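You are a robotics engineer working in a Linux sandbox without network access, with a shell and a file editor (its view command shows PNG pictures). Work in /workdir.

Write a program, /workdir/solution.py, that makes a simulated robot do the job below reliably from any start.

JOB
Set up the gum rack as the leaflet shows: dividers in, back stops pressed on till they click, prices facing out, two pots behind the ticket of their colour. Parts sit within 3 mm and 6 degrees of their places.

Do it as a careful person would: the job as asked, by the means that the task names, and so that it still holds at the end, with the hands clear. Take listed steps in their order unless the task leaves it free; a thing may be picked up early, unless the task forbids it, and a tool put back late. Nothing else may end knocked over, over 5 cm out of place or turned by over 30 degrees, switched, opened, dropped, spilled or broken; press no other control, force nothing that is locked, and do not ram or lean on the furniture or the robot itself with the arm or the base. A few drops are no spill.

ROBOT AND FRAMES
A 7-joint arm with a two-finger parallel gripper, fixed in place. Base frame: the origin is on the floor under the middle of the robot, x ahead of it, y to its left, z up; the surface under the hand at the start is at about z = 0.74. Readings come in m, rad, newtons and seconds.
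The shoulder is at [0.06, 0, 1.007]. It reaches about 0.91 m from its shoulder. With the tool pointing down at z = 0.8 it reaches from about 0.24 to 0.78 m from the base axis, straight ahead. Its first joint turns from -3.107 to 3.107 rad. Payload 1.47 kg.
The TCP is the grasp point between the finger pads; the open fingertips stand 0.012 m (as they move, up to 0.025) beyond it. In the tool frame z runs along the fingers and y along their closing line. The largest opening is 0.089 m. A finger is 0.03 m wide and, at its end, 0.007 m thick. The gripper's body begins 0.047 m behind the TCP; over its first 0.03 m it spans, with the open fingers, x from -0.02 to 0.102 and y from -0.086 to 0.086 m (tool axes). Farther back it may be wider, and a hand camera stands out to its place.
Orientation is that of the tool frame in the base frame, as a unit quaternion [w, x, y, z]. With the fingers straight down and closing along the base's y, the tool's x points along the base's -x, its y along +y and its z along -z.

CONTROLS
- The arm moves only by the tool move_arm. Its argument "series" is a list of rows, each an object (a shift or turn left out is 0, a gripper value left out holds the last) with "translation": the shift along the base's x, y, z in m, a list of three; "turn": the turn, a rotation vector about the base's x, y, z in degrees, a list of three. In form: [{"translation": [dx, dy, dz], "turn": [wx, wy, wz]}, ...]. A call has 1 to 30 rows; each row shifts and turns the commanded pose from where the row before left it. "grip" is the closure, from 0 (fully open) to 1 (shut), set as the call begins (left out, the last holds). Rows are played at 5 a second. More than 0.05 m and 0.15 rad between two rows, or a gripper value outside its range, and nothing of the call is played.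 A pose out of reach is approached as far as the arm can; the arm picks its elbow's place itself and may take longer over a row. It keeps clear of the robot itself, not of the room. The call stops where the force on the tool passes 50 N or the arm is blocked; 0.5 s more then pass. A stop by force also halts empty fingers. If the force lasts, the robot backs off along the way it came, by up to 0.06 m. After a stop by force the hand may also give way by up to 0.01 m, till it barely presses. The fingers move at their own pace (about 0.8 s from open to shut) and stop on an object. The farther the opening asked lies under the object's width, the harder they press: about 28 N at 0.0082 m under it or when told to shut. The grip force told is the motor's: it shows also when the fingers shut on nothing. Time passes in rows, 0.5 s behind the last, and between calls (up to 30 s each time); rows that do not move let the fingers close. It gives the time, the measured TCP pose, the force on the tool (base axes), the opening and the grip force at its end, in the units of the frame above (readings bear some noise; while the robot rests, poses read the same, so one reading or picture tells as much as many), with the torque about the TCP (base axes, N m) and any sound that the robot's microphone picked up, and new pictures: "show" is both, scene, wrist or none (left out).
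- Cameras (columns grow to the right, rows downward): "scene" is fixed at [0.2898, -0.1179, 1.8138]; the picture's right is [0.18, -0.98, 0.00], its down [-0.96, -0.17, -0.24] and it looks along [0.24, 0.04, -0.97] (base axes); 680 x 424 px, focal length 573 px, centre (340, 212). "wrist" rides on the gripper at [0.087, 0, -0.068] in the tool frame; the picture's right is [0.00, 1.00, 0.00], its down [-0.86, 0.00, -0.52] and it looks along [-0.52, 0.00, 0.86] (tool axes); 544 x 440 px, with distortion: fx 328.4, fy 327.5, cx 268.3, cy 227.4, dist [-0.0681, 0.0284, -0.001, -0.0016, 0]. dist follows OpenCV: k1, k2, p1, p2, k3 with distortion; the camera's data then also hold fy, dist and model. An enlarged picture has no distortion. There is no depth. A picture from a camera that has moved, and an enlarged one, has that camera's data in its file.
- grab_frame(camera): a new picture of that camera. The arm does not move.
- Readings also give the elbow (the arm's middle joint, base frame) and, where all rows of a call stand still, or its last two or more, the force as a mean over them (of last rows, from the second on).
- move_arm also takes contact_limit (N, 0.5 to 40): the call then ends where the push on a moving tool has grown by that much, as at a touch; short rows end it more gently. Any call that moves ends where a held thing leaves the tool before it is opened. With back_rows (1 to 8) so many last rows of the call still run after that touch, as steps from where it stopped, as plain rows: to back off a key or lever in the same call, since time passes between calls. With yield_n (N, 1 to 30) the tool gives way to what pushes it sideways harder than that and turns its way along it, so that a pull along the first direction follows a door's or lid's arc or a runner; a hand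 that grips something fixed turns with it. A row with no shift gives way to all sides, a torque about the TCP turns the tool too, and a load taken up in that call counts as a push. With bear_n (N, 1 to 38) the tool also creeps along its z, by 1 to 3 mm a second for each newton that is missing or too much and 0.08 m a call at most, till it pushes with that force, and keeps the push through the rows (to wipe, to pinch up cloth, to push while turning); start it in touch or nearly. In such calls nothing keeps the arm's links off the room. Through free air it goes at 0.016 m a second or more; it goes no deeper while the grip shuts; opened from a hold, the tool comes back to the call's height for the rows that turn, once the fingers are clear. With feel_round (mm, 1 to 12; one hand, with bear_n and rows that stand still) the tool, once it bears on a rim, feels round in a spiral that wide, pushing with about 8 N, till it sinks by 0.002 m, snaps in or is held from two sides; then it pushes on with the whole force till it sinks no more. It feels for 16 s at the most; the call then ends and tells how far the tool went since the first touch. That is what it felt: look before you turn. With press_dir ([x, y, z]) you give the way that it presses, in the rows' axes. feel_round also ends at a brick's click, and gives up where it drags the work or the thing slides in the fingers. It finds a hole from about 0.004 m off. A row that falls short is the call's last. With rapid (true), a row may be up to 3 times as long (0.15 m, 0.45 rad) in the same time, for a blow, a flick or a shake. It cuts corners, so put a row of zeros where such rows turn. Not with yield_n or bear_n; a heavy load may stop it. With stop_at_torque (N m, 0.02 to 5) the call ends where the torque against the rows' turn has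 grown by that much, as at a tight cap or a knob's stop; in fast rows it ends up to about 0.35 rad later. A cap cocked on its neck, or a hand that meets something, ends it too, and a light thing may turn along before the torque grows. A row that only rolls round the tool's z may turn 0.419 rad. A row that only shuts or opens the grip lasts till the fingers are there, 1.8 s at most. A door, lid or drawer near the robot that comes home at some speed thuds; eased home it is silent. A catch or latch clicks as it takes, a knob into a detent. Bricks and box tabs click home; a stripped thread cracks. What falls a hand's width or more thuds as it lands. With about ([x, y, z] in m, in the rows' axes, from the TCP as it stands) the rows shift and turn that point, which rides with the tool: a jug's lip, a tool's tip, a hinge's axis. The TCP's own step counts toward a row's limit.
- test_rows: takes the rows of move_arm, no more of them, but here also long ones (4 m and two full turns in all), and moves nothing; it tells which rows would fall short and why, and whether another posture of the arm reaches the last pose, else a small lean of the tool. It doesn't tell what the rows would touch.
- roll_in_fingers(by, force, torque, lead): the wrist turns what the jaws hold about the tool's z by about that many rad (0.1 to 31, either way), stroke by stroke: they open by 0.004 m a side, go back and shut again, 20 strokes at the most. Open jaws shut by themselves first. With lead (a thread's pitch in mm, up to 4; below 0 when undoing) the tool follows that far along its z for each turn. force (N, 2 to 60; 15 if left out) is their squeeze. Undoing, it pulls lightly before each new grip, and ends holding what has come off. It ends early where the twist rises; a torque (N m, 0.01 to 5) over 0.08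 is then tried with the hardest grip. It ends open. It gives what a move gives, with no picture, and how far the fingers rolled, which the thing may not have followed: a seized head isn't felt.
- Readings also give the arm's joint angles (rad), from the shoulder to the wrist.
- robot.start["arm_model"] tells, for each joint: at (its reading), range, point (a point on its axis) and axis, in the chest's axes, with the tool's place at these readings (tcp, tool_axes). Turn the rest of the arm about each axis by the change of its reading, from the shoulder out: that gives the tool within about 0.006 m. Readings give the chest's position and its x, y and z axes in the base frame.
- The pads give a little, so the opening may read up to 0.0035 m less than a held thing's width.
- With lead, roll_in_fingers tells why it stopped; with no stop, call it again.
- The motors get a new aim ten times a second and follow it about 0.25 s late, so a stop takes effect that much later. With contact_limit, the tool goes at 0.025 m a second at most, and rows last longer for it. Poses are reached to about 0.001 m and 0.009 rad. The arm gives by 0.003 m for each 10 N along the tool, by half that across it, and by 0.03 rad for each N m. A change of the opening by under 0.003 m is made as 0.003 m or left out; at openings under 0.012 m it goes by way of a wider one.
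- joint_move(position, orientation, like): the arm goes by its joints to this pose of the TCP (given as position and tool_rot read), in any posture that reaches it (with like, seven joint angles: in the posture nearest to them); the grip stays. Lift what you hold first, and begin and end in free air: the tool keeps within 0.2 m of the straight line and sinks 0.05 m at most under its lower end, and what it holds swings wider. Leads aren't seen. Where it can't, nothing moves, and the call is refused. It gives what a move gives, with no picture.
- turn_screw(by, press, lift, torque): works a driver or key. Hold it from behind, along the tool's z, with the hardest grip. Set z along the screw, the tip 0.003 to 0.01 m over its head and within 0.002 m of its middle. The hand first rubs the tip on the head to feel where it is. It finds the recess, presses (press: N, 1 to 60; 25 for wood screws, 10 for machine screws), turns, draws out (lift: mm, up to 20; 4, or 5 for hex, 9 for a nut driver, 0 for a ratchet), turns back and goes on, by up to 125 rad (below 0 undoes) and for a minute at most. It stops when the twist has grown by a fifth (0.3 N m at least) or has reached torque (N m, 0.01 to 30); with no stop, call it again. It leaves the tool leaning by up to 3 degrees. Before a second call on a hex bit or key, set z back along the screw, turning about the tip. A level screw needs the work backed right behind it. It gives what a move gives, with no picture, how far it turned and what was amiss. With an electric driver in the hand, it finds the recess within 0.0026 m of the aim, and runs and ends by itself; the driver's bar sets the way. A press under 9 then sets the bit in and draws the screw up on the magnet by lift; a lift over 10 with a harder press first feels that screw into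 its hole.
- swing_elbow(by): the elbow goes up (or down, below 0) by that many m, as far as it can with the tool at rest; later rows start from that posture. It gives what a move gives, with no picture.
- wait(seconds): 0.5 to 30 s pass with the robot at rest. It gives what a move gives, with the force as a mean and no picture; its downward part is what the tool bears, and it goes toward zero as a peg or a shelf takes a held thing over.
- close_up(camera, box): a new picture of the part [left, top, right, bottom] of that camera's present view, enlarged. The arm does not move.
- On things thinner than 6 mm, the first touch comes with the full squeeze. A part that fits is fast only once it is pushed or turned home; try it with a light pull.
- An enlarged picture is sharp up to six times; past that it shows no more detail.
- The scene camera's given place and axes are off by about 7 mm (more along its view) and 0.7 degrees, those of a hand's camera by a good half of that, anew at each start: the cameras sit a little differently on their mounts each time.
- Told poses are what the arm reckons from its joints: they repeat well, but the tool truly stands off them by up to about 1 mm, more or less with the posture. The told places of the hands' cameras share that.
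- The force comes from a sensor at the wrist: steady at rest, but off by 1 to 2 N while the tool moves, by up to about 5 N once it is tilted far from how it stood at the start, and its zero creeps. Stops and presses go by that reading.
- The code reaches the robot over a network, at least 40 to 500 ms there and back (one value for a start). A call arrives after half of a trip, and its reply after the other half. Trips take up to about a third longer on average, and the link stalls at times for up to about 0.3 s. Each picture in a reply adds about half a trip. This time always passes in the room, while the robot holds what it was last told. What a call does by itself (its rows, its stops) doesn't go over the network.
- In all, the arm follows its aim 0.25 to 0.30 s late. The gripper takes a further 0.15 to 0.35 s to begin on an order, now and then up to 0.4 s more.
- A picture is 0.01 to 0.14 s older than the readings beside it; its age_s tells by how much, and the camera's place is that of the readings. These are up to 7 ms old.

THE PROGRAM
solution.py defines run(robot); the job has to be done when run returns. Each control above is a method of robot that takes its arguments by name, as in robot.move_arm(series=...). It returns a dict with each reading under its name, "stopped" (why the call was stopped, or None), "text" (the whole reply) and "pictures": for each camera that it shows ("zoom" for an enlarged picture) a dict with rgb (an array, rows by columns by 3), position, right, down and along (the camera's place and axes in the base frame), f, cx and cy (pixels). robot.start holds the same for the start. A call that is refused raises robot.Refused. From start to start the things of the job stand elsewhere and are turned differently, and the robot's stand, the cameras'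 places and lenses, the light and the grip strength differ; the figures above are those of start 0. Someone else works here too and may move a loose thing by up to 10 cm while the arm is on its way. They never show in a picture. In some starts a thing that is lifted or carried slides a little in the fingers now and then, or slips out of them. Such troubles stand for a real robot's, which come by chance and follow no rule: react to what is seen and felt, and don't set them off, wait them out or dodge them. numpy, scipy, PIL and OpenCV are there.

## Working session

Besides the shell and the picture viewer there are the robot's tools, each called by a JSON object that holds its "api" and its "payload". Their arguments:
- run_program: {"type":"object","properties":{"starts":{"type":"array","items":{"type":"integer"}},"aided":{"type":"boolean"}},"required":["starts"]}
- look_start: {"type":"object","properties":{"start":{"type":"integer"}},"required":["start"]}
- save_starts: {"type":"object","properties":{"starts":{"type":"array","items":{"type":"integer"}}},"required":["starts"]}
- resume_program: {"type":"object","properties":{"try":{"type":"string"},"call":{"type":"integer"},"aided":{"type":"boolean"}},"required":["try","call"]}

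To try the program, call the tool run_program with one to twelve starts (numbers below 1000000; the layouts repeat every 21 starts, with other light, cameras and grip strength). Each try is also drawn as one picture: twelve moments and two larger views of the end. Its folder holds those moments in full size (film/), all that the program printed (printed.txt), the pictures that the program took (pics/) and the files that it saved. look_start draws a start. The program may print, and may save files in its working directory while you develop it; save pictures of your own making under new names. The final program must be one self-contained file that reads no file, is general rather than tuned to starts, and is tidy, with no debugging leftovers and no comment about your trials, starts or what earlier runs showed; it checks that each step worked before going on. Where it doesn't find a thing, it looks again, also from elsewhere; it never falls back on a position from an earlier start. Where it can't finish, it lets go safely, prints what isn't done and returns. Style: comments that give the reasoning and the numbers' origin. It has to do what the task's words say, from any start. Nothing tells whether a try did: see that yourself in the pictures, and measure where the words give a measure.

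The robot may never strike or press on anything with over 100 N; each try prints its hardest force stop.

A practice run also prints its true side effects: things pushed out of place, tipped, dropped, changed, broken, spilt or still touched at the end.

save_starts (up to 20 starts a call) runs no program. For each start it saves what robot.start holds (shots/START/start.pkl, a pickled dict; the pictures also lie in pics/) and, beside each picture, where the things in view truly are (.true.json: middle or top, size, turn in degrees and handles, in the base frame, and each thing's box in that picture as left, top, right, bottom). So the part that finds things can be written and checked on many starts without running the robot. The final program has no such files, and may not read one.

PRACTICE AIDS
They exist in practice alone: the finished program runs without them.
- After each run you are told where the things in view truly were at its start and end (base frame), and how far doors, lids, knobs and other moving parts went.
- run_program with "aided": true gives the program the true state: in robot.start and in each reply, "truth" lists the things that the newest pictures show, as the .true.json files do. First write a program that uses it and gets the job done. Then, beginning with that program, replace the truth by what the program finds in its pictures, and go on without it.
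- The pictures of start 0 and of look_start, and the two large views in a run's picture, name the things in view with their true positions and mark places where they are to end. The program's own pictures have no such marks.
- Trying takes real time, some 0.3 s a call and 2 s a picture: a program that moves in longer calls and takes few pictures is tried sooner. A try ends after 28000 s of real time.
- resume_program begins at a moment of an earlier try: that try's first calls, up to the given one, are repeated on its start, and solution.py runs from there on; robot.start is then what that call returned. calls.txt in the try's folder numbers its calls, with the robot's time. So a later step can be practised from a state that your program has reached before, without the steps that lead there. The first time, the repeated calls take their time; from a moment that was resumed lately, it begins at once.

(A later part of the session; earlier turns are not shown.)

View /workdir/dev/m.png

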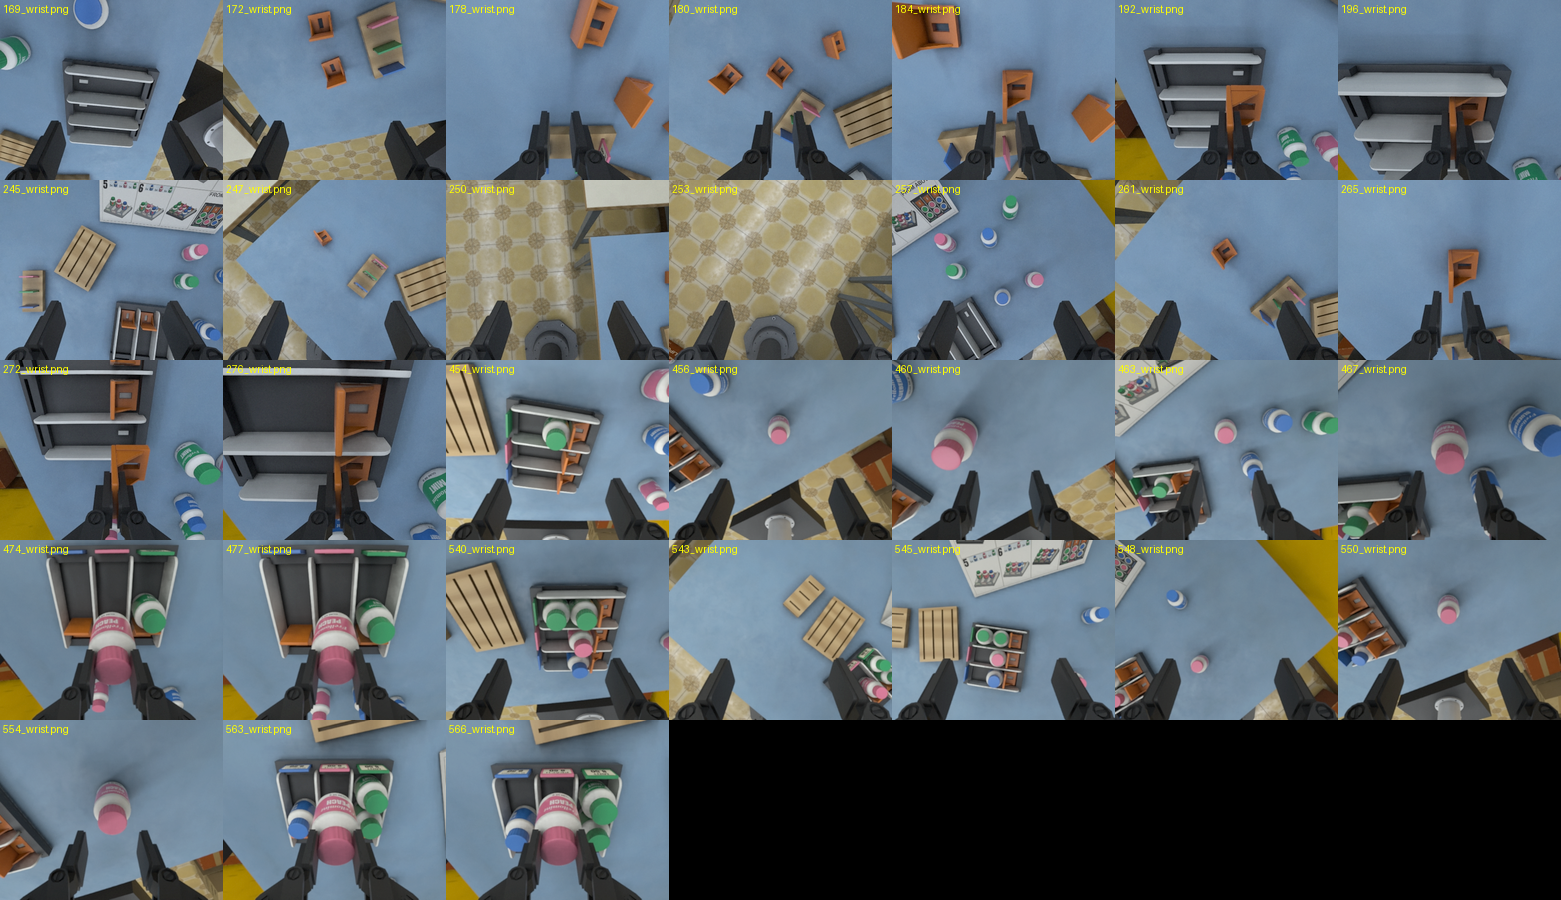

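View /workdir/dev/m2.png

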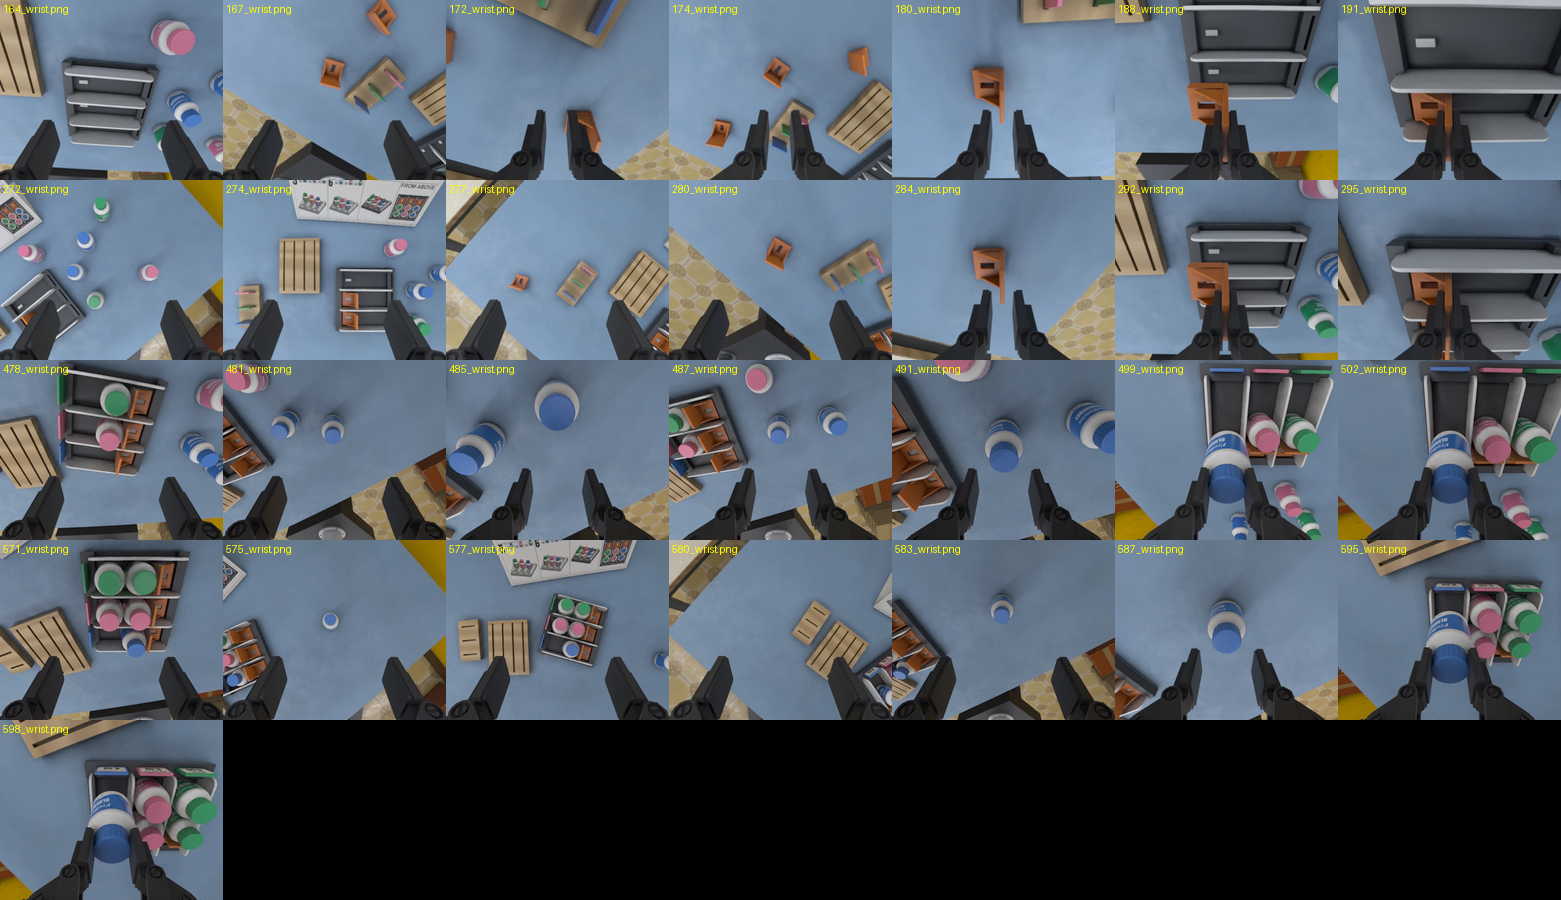

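View /workdir/dev/m3.png

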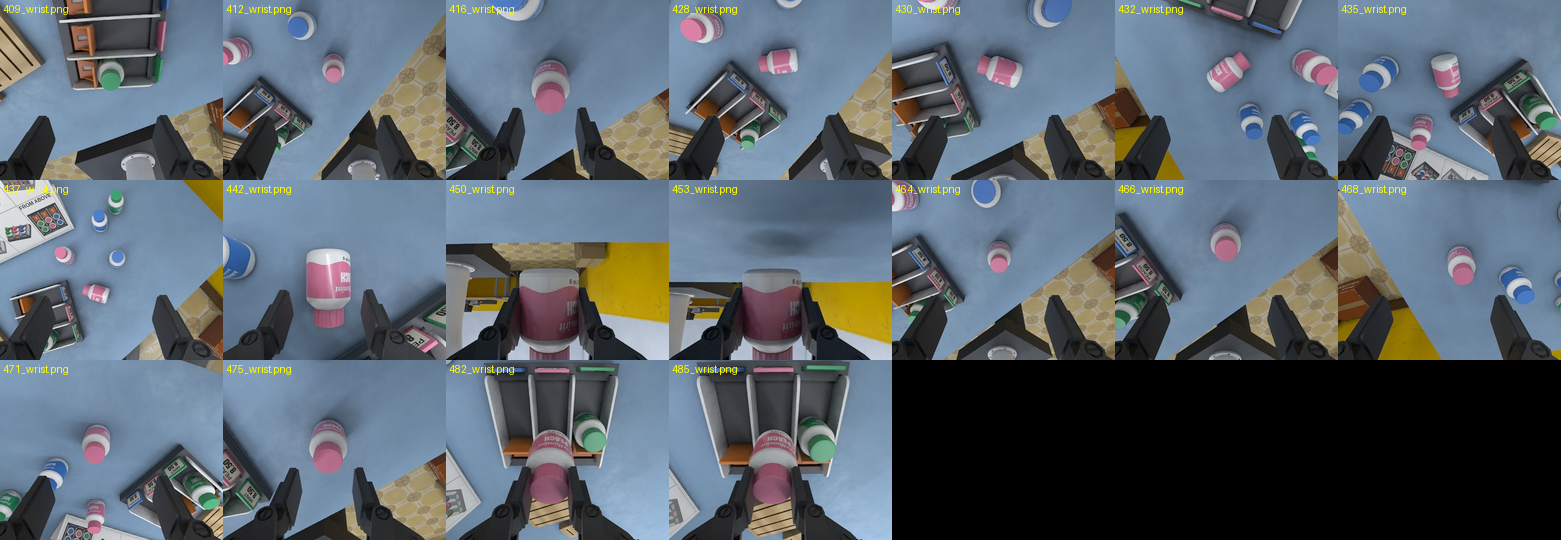

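```bash
cd /workdir; sed -n 330,760p solution.py
```

```text
        rgb = picture["rgb"].astype(np.float32)
        self.size = np.array(rgb.shape[1::-1])
        # The root evens out the noise, so that edges on the black deck count as well.
        self.tones = cv2.GaussianBlur(np.sqrt(rgb * gain.astype(np.float32) + 4), (0, 0), 0.7)
        hsv = cv2.cvtColor(np.maximum(self.tones ** 2 - 4, 0) / 255, cv2.COLOR_RGB2HSV)
        self.labels = np.zeros(rgb.shape[:2], np.uint8)
        for label, ranges in COLOURS.items():
            low, high = np.array(ranges, float).T
            self.labels[cv2.inRange(hsv, low, high) > 0] = label
        # What is in the way in front of the camera, in the tool frame, and where that shows.
        self.in_hand = finger_shape(opening) + list(load)
        self.blanked = self.blank(self.labels, moved(self.in_hand, tool))

    @property
    def eye(self):
        return self.camera[:3, 3]

    def pixels(self, points):
        """Where points given in the camera's frame show."""
        ray = np.clip(points[..., :2] / np.maximum(points[..., 2:], 1e-3), -1.5, 1.5)
        if self.lens is not None:
            k1, k2, p1, p2, k3 = self.lens
            x, y = ray[..., 0], ray[..., 1]
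            r = x * x + y * y
            scale = 1 + r * (k1 + r * (k2 + r * k3))
            ray = np.stack([x * scale + 2 * p1 * x * y + p2 * (r + 2 * x * x),
                            y * scale + p1 * (r + 2 * y * y) + 2 * p2 * x * y], axis=-1)
        return ray * self.focal + self.middle

    def blank(self, labels, shape):
        """A copy of the labels with UNSEEN wherever a shape in the base frame shows."""
        labels, to_camera = labels.copy(), inv(self.camera)
        for piece in bodies(shape):
            points = apply(to_camera, np.vstack([piece.corners, piece.points]))
            points = points[points[:, 2] > 0.01]
            if len(points):
                hull = cv2.convexHull(self.pixels(points).round().astype(np.int32))
                cv2.fillConvexPoly(labels, hull, UNSEEN)
                cv2.polylines(labels, [hull], True, UNSEEN, 7)
        return labels

    def labels_at(self, points, ignoring=()):
        """The colour labels at points in the base frame; UNSEEN behind the hand, and where
        the pieces to be ignored show."""
        labels = self.blank(self.blanked, ignoring)
        spots = self.pixels(apply(inv(self.camera), points)).round().astype(int)
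        inside = ((spots >= 0) & (spots < self.size)).all(axis=-1)
        spots = np.clip(spots, 0, self.size - 1)
        return np.where(inside, labels[spots[..., 1], spots[..., 0]], UNSEEN).astype(np.uint8)


def sample(image, spots, method):
    spots = spots.astype(np.float32)
    return cv2.remap(image, spots[..., 0], spots[..., 1], method, borderMode=cv2.BORDER_REPLICATE)


# ---------------------------------------------------------------- measuring by edges

# Seen at under 27 degrees (this sine), the deck's black sides mirror the table, and so vanish.
GLANCING = 0.45
# Slopes of tone in two pixels: what stands out from the grain, and what is plainly an edge.
GRAIN, PLAIN = 0.25, 0.6


class Sight:
    """A shape in a view. place(x) is its pose in the camera's frame for the unknowns x;
    covers are pieces in the shape's own frame that may hide some of it. On a `printed` face
    the label is far sharper than the outline, so there all plain edges count alike."""

    def __init__(self, view, shape, place, covers=(), printed=False):
        self.view, self.shape, self.place, self.covers = view, shape, place, list(covers)
        self.sharpest = PLAIN if printed else np.inf

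    def outline(self, eye):
        """Visible outline points, the edges' ways, the ways out and the colours within."""
        found = []
        for piece in self.shape:
            sight = unit(eye - piece.points)
            least = GLANCING if piece.colour == DARK else 0
            left, right = ((normals * sight).sum(axis=1) > least
                           for normals in (piece.left, piece.right))
            edge = left != right
            out = unit(np.cross(piece.ways, sight))
            out[((piece.left + piece.right) * out).sum(axis=1) < 0] *= -1
            points = piece.points + piece.radius * out
            points, ways, out = points[edge], piece.ways[edge], out[edge]
            # A drawn line lies on a face, so it is tested from just in front of that.
            probes = points + unit(eye - points) * (MM if piece.planes is None else 0)
            seen = np.ones(len(points), bool)
            for others, margin in ((self.shape, 0.2 * MM), (self.covers, 1.2 * MM)):
                for other in others:
                    if other is not piece:
                        seen[seen] = ~other.hides(probes[seen], eye, margin)
            found.append((points[seen], ways[seen], out[seen], np.full(seen.sum(), piece.colour)))
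        return [np.concatenate(column) for column in zip(*found)]

    def match(self, x, slack):
        """Looks across the outline, up to `slack` to each side, for the picture's edges."""
        view, place = self.view, self.place(x)
        points, ways, out, colours = self.outline(inv(place)[:3, 3])
        spots = view.pixels(apply(place, points))
        keep = ((spots > 5) & (spots < view.size - 6)).all(axis=1)
        points, ways, out, colours, spots = (a[keep] for a in (points, ways, out, colours, spots))
        self.points, self.edges, self.across = points, spots, np.zeros_like(spots)
        self.clear, self.scale, self.reach = np.zeros(len(points), bool), 1.0, 2.0
        if not len(points):
            return
        along, outwards = (unit(view.pixels(apply(place, points + 1e-4 * way)) - spots)
                           for way in (ways, out))
        across = along[:, ::-1] * (1, -1)
        across[(outwards * across).sum(axis=1) < 0] *= -1
        self.scale = view.focal[0] / np.median(apply(place, points)[:, 2])      # pixels a metre
        self.reach = np.clip(slack * self.scale, 2, 40)
        steps = np.arange(-np.ceil(self.reach) - 3, np.ceil(self.reach) + 3.1, 0.5)
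        lines = spots[:, None] + steps[:, None] * across[:, None]
        tones = np.mean([sample(view.tones, lines + k * along[:, None], cv2.INTER_CUBIC)
                         for k in range(-2, 3)], axis=0)
        slope = norm(tones[:, 6:-4] - tones[:, 4:-6], axis=2)
        # An edge with the piece's colour inside and another outside is the likelier one.
        own = sample(view.labels, lines, cv2.INTER_NEAREST) == colours[:, None]
        likely = np.where(colours[:, None] == OTHER, 1, 0.25 + 0.75 * (own[:, :-10] & ~own[:, 10:]))
        steps = steps[5:-5]
        peaks = (slope[:, 1:-1] >= slope[:, :-2]) & (slope[:, 1:-1] > slope[:, 2:])
        likely *= np.exp(-0.5 * (steps / self.reach) ** 2)
        worth = peaks * (np.minimum(slope, self.sharpest) * likely)[:, 1:-1]
        best, rows = worth.argmax(axis=1) + 1, np.arange(len(points))
        before, top, after = (slope[rows, best + k] for k in (-1, 0, 1))
        offset = steps[best] + 0.25 * (before - after) / np.minimum(before - 2 * top + after, -1e-9)
        self.clear = (top > GRAIN) & (worth.max(axis=1) > 0)
        self.edges = spots + np.where(self.clear, offset, 0)[:, None] * across
        self.across = across

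    def misses(self, x):
        spots = self.view.pixels(apply(self.place(x), self.points))
        return ((spots - self.edges) * self.across).sum(axis=1)

    def agreement(self, x):
        """The share of the outline that lies on an edge; 0 if next to none is in view."""
        near = np.abs(self.misses(x)) < max(1.0, 0.3 * MM * self.scale)
        return (near & self.clear).mean() if len(near) >= 20 else 0.0


def fit(sights, spread, slack, swell=0.0):
    """The unknowns (expected to be 0, give or take `spread`) that lay the outlines on the
    edges. The search narrows from `slack` down to 0.3 mm. An outline may show wider or
    narrower all round by about `swell`, which would otherwise be taken for depth."""
    spread = np.array(spread, float)
    x, free = np.zeros(len(spread)), np.eye(len(spread))
    for reach in np.geomspace(slack, 0.3 * MM, 6):
        for sight in sights:
            sight.match(x, reach)
        for _ in range(3):
            normal, pull = free.copy(), -x / spread
            for sight in sights:
                miss = sight.misses(x)
                rates = np.array([sight.misses(x + 1e-5 * step) - miss for step in free]).T
                rates *= spread / 1e-5
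                # Neighbouring points err together, so each counts as if 1.2 pixels unsure.
                weight = sight.clear / (1 + (miss / max(0.5, sight.reach / 4)) ** 2) / 1.2 ** 2
                share = weight / (weight.sum() + 1 / ((swell * sight.scale) ** 2 + 1e-12))
                weighted = (rates - share @ rates).T * weight
                normal += weighted @ rates
                pull -= weighted @ miss
            x = x + np.linalg.solve(normal, pull) * spread
    return x


def higher_than(pieces, level):
    return [piece for piece in bodies(pieces) if piece.corners[:, 2].max() > level + 3 * MM]


def measure(views, shape, guess, spread, slack, covers=(), about=None, swell=0.0, printed=False):
    """Refines a shape's pose and returns it with its agreement. `spread` tells how far it
    may shift and turn in the frame `about`, by default its own. All is in the base frame."""
    about = guess if about is None else about
    covers = higher_than(covers, heights(shape, guess)[0])      # what it stands on cannot hide it
    shape, sights = moved(shape, inv(about) @ guess), []
    for view in views:
        start = inv(view.camera) @ about
        sights.append(Sight(view, shape, lambda x, start=start: start @ twist(x),
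                            moved(moved(view.in_hand, view.tool) + covers, inv(about)), printed))
    x = fit(sights, spread, slack, swell)
    counts = np.array([len(sight.points) for sight in sights]) + 1e-9
    agreement = np.average([sight.agreement(x) for sight in sights], weights=counts)
    return about @ twist(x) @ inv(about) @ guess, agreement


# ---------------------------------------------------------------- finding by colours

class Plan:
    """A view's colour labels thrown on to the table plane, as if seen straight down."""

    def __init__(self, view, level, middle=None, half=0.5, cell=2 * MM, ignoring=()):
        self.eye, self.level, self.cell = view.eye, level, cell
        self.corner = (view.eye[:2] if middle is None else np.asarray(middle)) - half
        ticks = np.arange(0, 2 * half, cell)
        xs, ys = np.meshgrid(self.corner[0] + ticks, self.corner[1] + ticks)
        self.labels = view.labels_at(np.dstack([xs, ys, np.full_like(xs, level)]), ignoring)

    def cells(self, points):
        """Where points above the table show in the plan."""
        stretch = (self.eye[2] - self.level) / np.maximum(self.eye[2] - points[..., 2:], 0.02)
        return (self.eye[:2] + (points[..., :2] - self.eye[:2]) * stretch - self.corner) / self.cell

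    def place(self, cell, height):
        """The x, y of the point at this height over the table that shows in the cell."""
        shrink = 1 - height / (self.eye[2] - self.level)
        return self.eye[:2] + (self.corner + np.asarray(cell) * self.cell - self.eye[:2]) * shrink

    def slide(self, shape, frame, reach):
        """Paints the shape and slides it by up to `reach`: (best score, pose there).
        Each colour scores where it is painted and counts against it just round that."""
        pieces = sorted(bodies(shape), key=lambda piece: (piece.corners @ frame[2, :3]).max())
        outlines = [self.cells(apply(frame, piece.corners)) for piece in pieces]
        low = np.floor(np.vstack(outlines).min(axis=0)).astype(int) - 5
        size = np.ceil(np.vstack(outlines).max(axis=0)).astype(int) + 6 - low
        if size.max() > 600:
            return -1.0, frame
        painted = np.full(size[::-1], UNSEEN, np.uint8)
        for piece, outline in zip(pieces, outlines):
            hull = cv2.convexHull(((outline - low) * 16).round().astype(np.int32))
            cv2.fillConvexPoly(painted, hull, piece.colour, shift=4)
        reach = int(np.ceil(reach / self.cell))
        window = cv2.warpAffine(self.labels, np.c_[np.eye(2), reach - low], tuple(size + 2 * reach),
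                                flags=cv2.INTER_NEAREST, borderValue=UNSEEN)
        score = total = 0.0
        for colour in set(np.unique(painted)) - {OTHER, UNSEEN}:
            own = (painted == colour).astype(np.float32)
            ring = cv2.dilate(own, np.ones((7, 7), np.uint8)) * (1 - own) * (painted != OTHER)
            share = np.sqrt(own.sum())          # so that small marks like the studs count too
            seen = ((window == colour) + 0.4 * (window == UNSEEN)).astype(np.float32)
            kernel = (own / own.sum() - 0.7 * ring / max(ring.sum(), 1)).astype(np.float32)
            score = score + share * cv2.matchTemplate(seen, kernel, cv2.TM_CCORR)
            total += share
        _, best, _, spot = cv2.minMaxLoc(score / total)
        height = apply(frame, np.vstack([p.corners for p in pieces]).mean(axis=0))[2] - self.level
        shift = self.place(np.array(spot) - reach, height) - self.place((0, 0), height)
        return best, flat(*shift) @ frame

    def refine(self, shape, frame, turns, reach):
        """(score, pose) near `frame`, for each of the few best turns about the upright.
        Squarish things look much alike from several sides, so the edges decide later."""
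        def spun(start, angle):
            return flat(*start[:3, 3], angle) @ pose(axes=start[:3, :3])

        tried = [self.slide(shape, spun(frame, angle), reach) for angle in turns]
        scores = np.array([score for score, _ in tried])
        peaks = (scores >= np.roll(scores, 1)) & (scores >= np.roll(scores, -1))
        peaks &= scores > 0.6 * scores.max()
        found = []
        for score, frame in sorted(itertools.compress(tried, peaks), key=lambda item: -item[0])[:4]:
            for step in (4 * DEG, 1.5 * DEG) if score > 0.2 and len(turns) > 1 else ():
                score, frame = max((self.slide(shape, spun(frame, k * step), 8 * MM)
                                    for k in range(-2, 3)), key=lambda item: item[0])
            found.append((score, frame))
        return found

    def find(self, shape, colour, size, height, turns):
        """(score, pose) wherever a shape may be. It is about `size` across, and its main
        `colour` is centred `height` over the table."""
        width = int(size / self.cell) | 1
        density = cv2.GaussianBlur((self.labels == colour).astype(np.float32), (0, 0), width / 4)
        found = []
        for _ in range(14):
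            _, peak, _, spot = cv2.minMaxLoc(density)
            if peak < 0.22:
                break
            cv2.circle(density, spot, int(0.8 * width), 0, -1)
            guess = flat(*self.place(spot, height), self.level)
            found += self.refine(shape, guess, turns, 0.45 * size)
        return [item for item in found if item[0] > 0.35]

    def patches(self, colour, bridge):
        """The x, y of each patch of a colour on the table, after bridging gaps such as print.
        The least area is that of a ticket seen edge on."""
        kernel = np.ones((int(bridge / self.cell) | 1,) * 2, np.uint8)
        mask = cv2.morphologyEx((self.labels == colour).astype(np.uint8), cv2.MORPH_CLOSE, kernel)
        table = cv2.morphologyEx((self.labels == TABLE).astype(np.uint8), cv2.MORPH_OPEN,
                                 np.ones((5, 5)))
        if not table.any():
            return []
        self.labels[mask > 0] = colour
        top = cv2.convexHull(cv2.findNonZero(table))
        _, _, stats, middles = cv2.connectedComponentsWithStats(mask)
        return [self.corner + middle * self.cell
                for area, middle in zip(stats[1:, cv2.CC_STAT_AREA], middles[1:])
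                if area * self.cell ** 2 > 150 * MM ** 2
                and cv2.pointPolygonTest(top, tuple(middle), False) > 0]


def crossing(plans, points):
    """Where the lines from the plans' eyes through the points come nearest to each other,
    and by how much they miss. A slight pull towards the points copes with parallel lines."""
    across = [np.eye(3) * 1.001 - np.outer(*[unit(point - plan.eye)] * 2)
              for plan, point in zip(plans, points)]
    place = np.linalg.solve(sum(across), sum(a @ point for a, point in zip(across, points)))
    return place, np.mean([norm(a @ (place - point)) for a, point in zip(across, points)])


# Ways to lie, 20 to 30 degrees apart; they include lying on each side of a box.
ATTITUDES = [tipped(z=yaw) @ tipped(y=pitch) @ tipped(x=roll)
             for yaw in range(0, 360, 20) for pitch in range(-90, 91, 30)
             for roll in range(0, 360 if abs(pitch) < 90 else 1, 30)]


def attitudes(plans, shape, centre):
    """Yields (score, pose), likeliest first, for a shape that lies anyhow near `centre`."""
    middle, corners = middle_of(shape), corners_of(shape)

    def tried(turn, centre, reach):
        slid = [plan.slide(shape, pose(centre) @ turn @ pose(-middle), reach) for plan in plans]
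        centre, miss = crossing(plans, [apply(frame, middle) for _, frame in slid])
        sunk = plans[0].level - centre[2] - apply(turn, corners - middle)[:, 2].min()
        return np.mean([score for score, _ in slid]) - 15 * miss - 10 * max(0, sunk), turn, centre

    # Turns that give the same set of corners look the same, and are tried once.
    turns = {np.sort((apply(turn, corners - middle) @ (1, 2.7, 7.3) / MM).round()).tobytes(): turn
             for turn in ATTITUDES}
    # A part that is perched higher looks larger, so the first round serves to find its height.
    for _ in range(2):
        ranked = sorted((tried(turn, centre, 24 * MM) for turn in turns.values()),
                        key=lambda item: -item[0])[:50]
        centre = np.mean([place for _, _, place in ranked], axis=0)
    for best in ranked:
        for angle in (8, 8, 4, 2):
            for step in np.vstack([np.eye(3), -np.eye(3)]) * angle:
                best = max(best, tried(tipped(*step) @ best[1], best[2], 8 * MM),
                           key=lambda item: item[0])
        yield best[0], pose(best[2]) @ best[1] @ pose(-middle)


def distinct(scored, spacing):
    """Of (score, pose) pairs closer together than `spacing`, only the best."""
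    kept = []
    for item in sorted(scored, key=lambda item: -item[0]):
        if all(apart(item[1], other[1]) > spacing for other in kept):
            kept.append(item)
    return kept


def find_leaflet(views, level):
    """The leaflet's pose (y away from the robot) and the length of foot that was seen.
    Its foot is the longest straight border between a large white patch and the table."""
    border = []
    for view in views:
        plan = Plan(view, level)
        white = (plan.labels == WHITE).astype(np.uint8)
        for cleaning in (cv2.MORPH_CLOSE, cv2.MORPH_OPEN):
            white = cv2.morphologyEx(white, cleaning, np.ones((5, 5)))
        _, patches, stats, _ = cv2.connectedComponentsWithStats(white)
        large = (white > 0) & (stats[patches, cv2.CC_STAT_AREA] * plan.cell ** 2 > 0.008)
        inner = cv2.erode(large.astype(np.uint8), np.ones((3, 3))) > 0
        by_table = cv2.dilate((plan.labels == TABLE).astype(np.uint8), np.ones((7, 7))) > 0
        rows, columns = np.nonzero(large & ~inner & by_table)
        border.append(plan.corner + np.c_[columns, rows] * plan.cell)
    border = np.vstack(border)
    border = border[norm(border, axis=1) < 1.2]
    best = np.zeros((0, 2))
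    for first, second in np.random.default_rng(0).choice(border, (400, 2)) if len(border) else []:
        normal = unit((second - first)[::-1] * (1, -1))
        if norm(second - first) > 0.08 and abs(normal @ unit(first + second)) > 0.6:
            on_line = border[np.abs((border - first) @ normal) < 5 * MM]
            best = max(best, on_line, key=len)
    if len(best) < 50:
        return None, 0.0
    middle = best.mean(axis=0)
    way = np.linalg.svd(best - middle, full_matrices=False)[2][0]
    way *= np.sign(way[0] * middle[1] - way[1] * middle[0])
    low, high = np.percentile((best - middle) @ way, (0.5, 99.5))
    return flat(*(middle + way * (low + high) / 2), level, np.arctan2(way[1], way[0])), high - low


def read_lanes(view, leaflet):
    """The flavours from left to right in the leaflet's last panel, the rack from above."""
    across, up = np.meshgrid(np.arange(0.1, 0.22, MM), np.arange(0.01, 0.11, MM))
    labels = view.labels_at(apply(leaflet, np.stack(
        [across, up * np.sin(LEAFLET_LEAN), up * np.cos(LEAFLET_LEAN)], axis=-1)))
    # Each flavour has two drawn caps of about 140 square mm; lanes are drawn 27 mm apart.
    if any((labels == colour).sum() < 120 for colour in FLAVOURS):
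        return None
    places = {colour: np.median(across[labels == colour]) for colour in FLAVOURS}
    order = sorted(places, key=places.get)
    gaps = np.diff([places[colour] for colour in order])
    return order if (np.abs(gaps - 27 * MM) < 7 * MM).all() else None


# ---------------------------------------------------------------- the arm

# The arm's aim moves on a grid: millimetres, and 0.009 rad about each base axis.
GRID = np.array([MM, MM, MM, 0.009, 0.009, 0.009])
ROW_SHIFT, ROW_TURN = 0.04, 0.14            # a little under the limits of a row
STILL = np.zeros(6)
FULL_OPENING = 0.089
TOUCH = 5                                   # N; clear of the 2 N that moving adds to the reading
HEADROOM = 0.105                            # the filled rack is 92 mm high
HAND_POINTS = edge_points(finger_shape(0.04) + HAND_BODY, 15 * MM)
HAND_CORNERS = corners_of(finger_shape(0.02) + HAND_BODY)


class Slipped(Trouble):
    """The held part has left the fingers."""


def heading_of(tool):
    return np.arctan2(tool[1, 1], tool[0, 1]) + np.pi / 2


def lean_of(tool):
    return np.pi - tilt_of(tool)


def step_between(start, end):
    """The shift and the turn, in base axes, that take one pose to another."""
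    return np.r_[end[:3, 3] - start[:3, 3],
                 Rotation.from_matrix(end[:3, :3] @ start[:3, :3].T).as_rotvec()]


def stepped(start, step):
    return pose(start[:3, 3]) @ twist(step) @ pose(axes=start[:3, :3])


def shortfall(have, want):
    """A cost that grows from 0 to 1 as a margin shrinks from what is wanted to nothing."""
    return max(0.0, 1 - have / want) ** 2


def easiest(options, strain):
    """Of (cost, option) pairs the least sum of cost and strain, and the option that has it."""
    best, chosen = np.inf, None
    for cost, option in sorted(options, key=lambda pair: pair[0]):
        if cost >= best:
```

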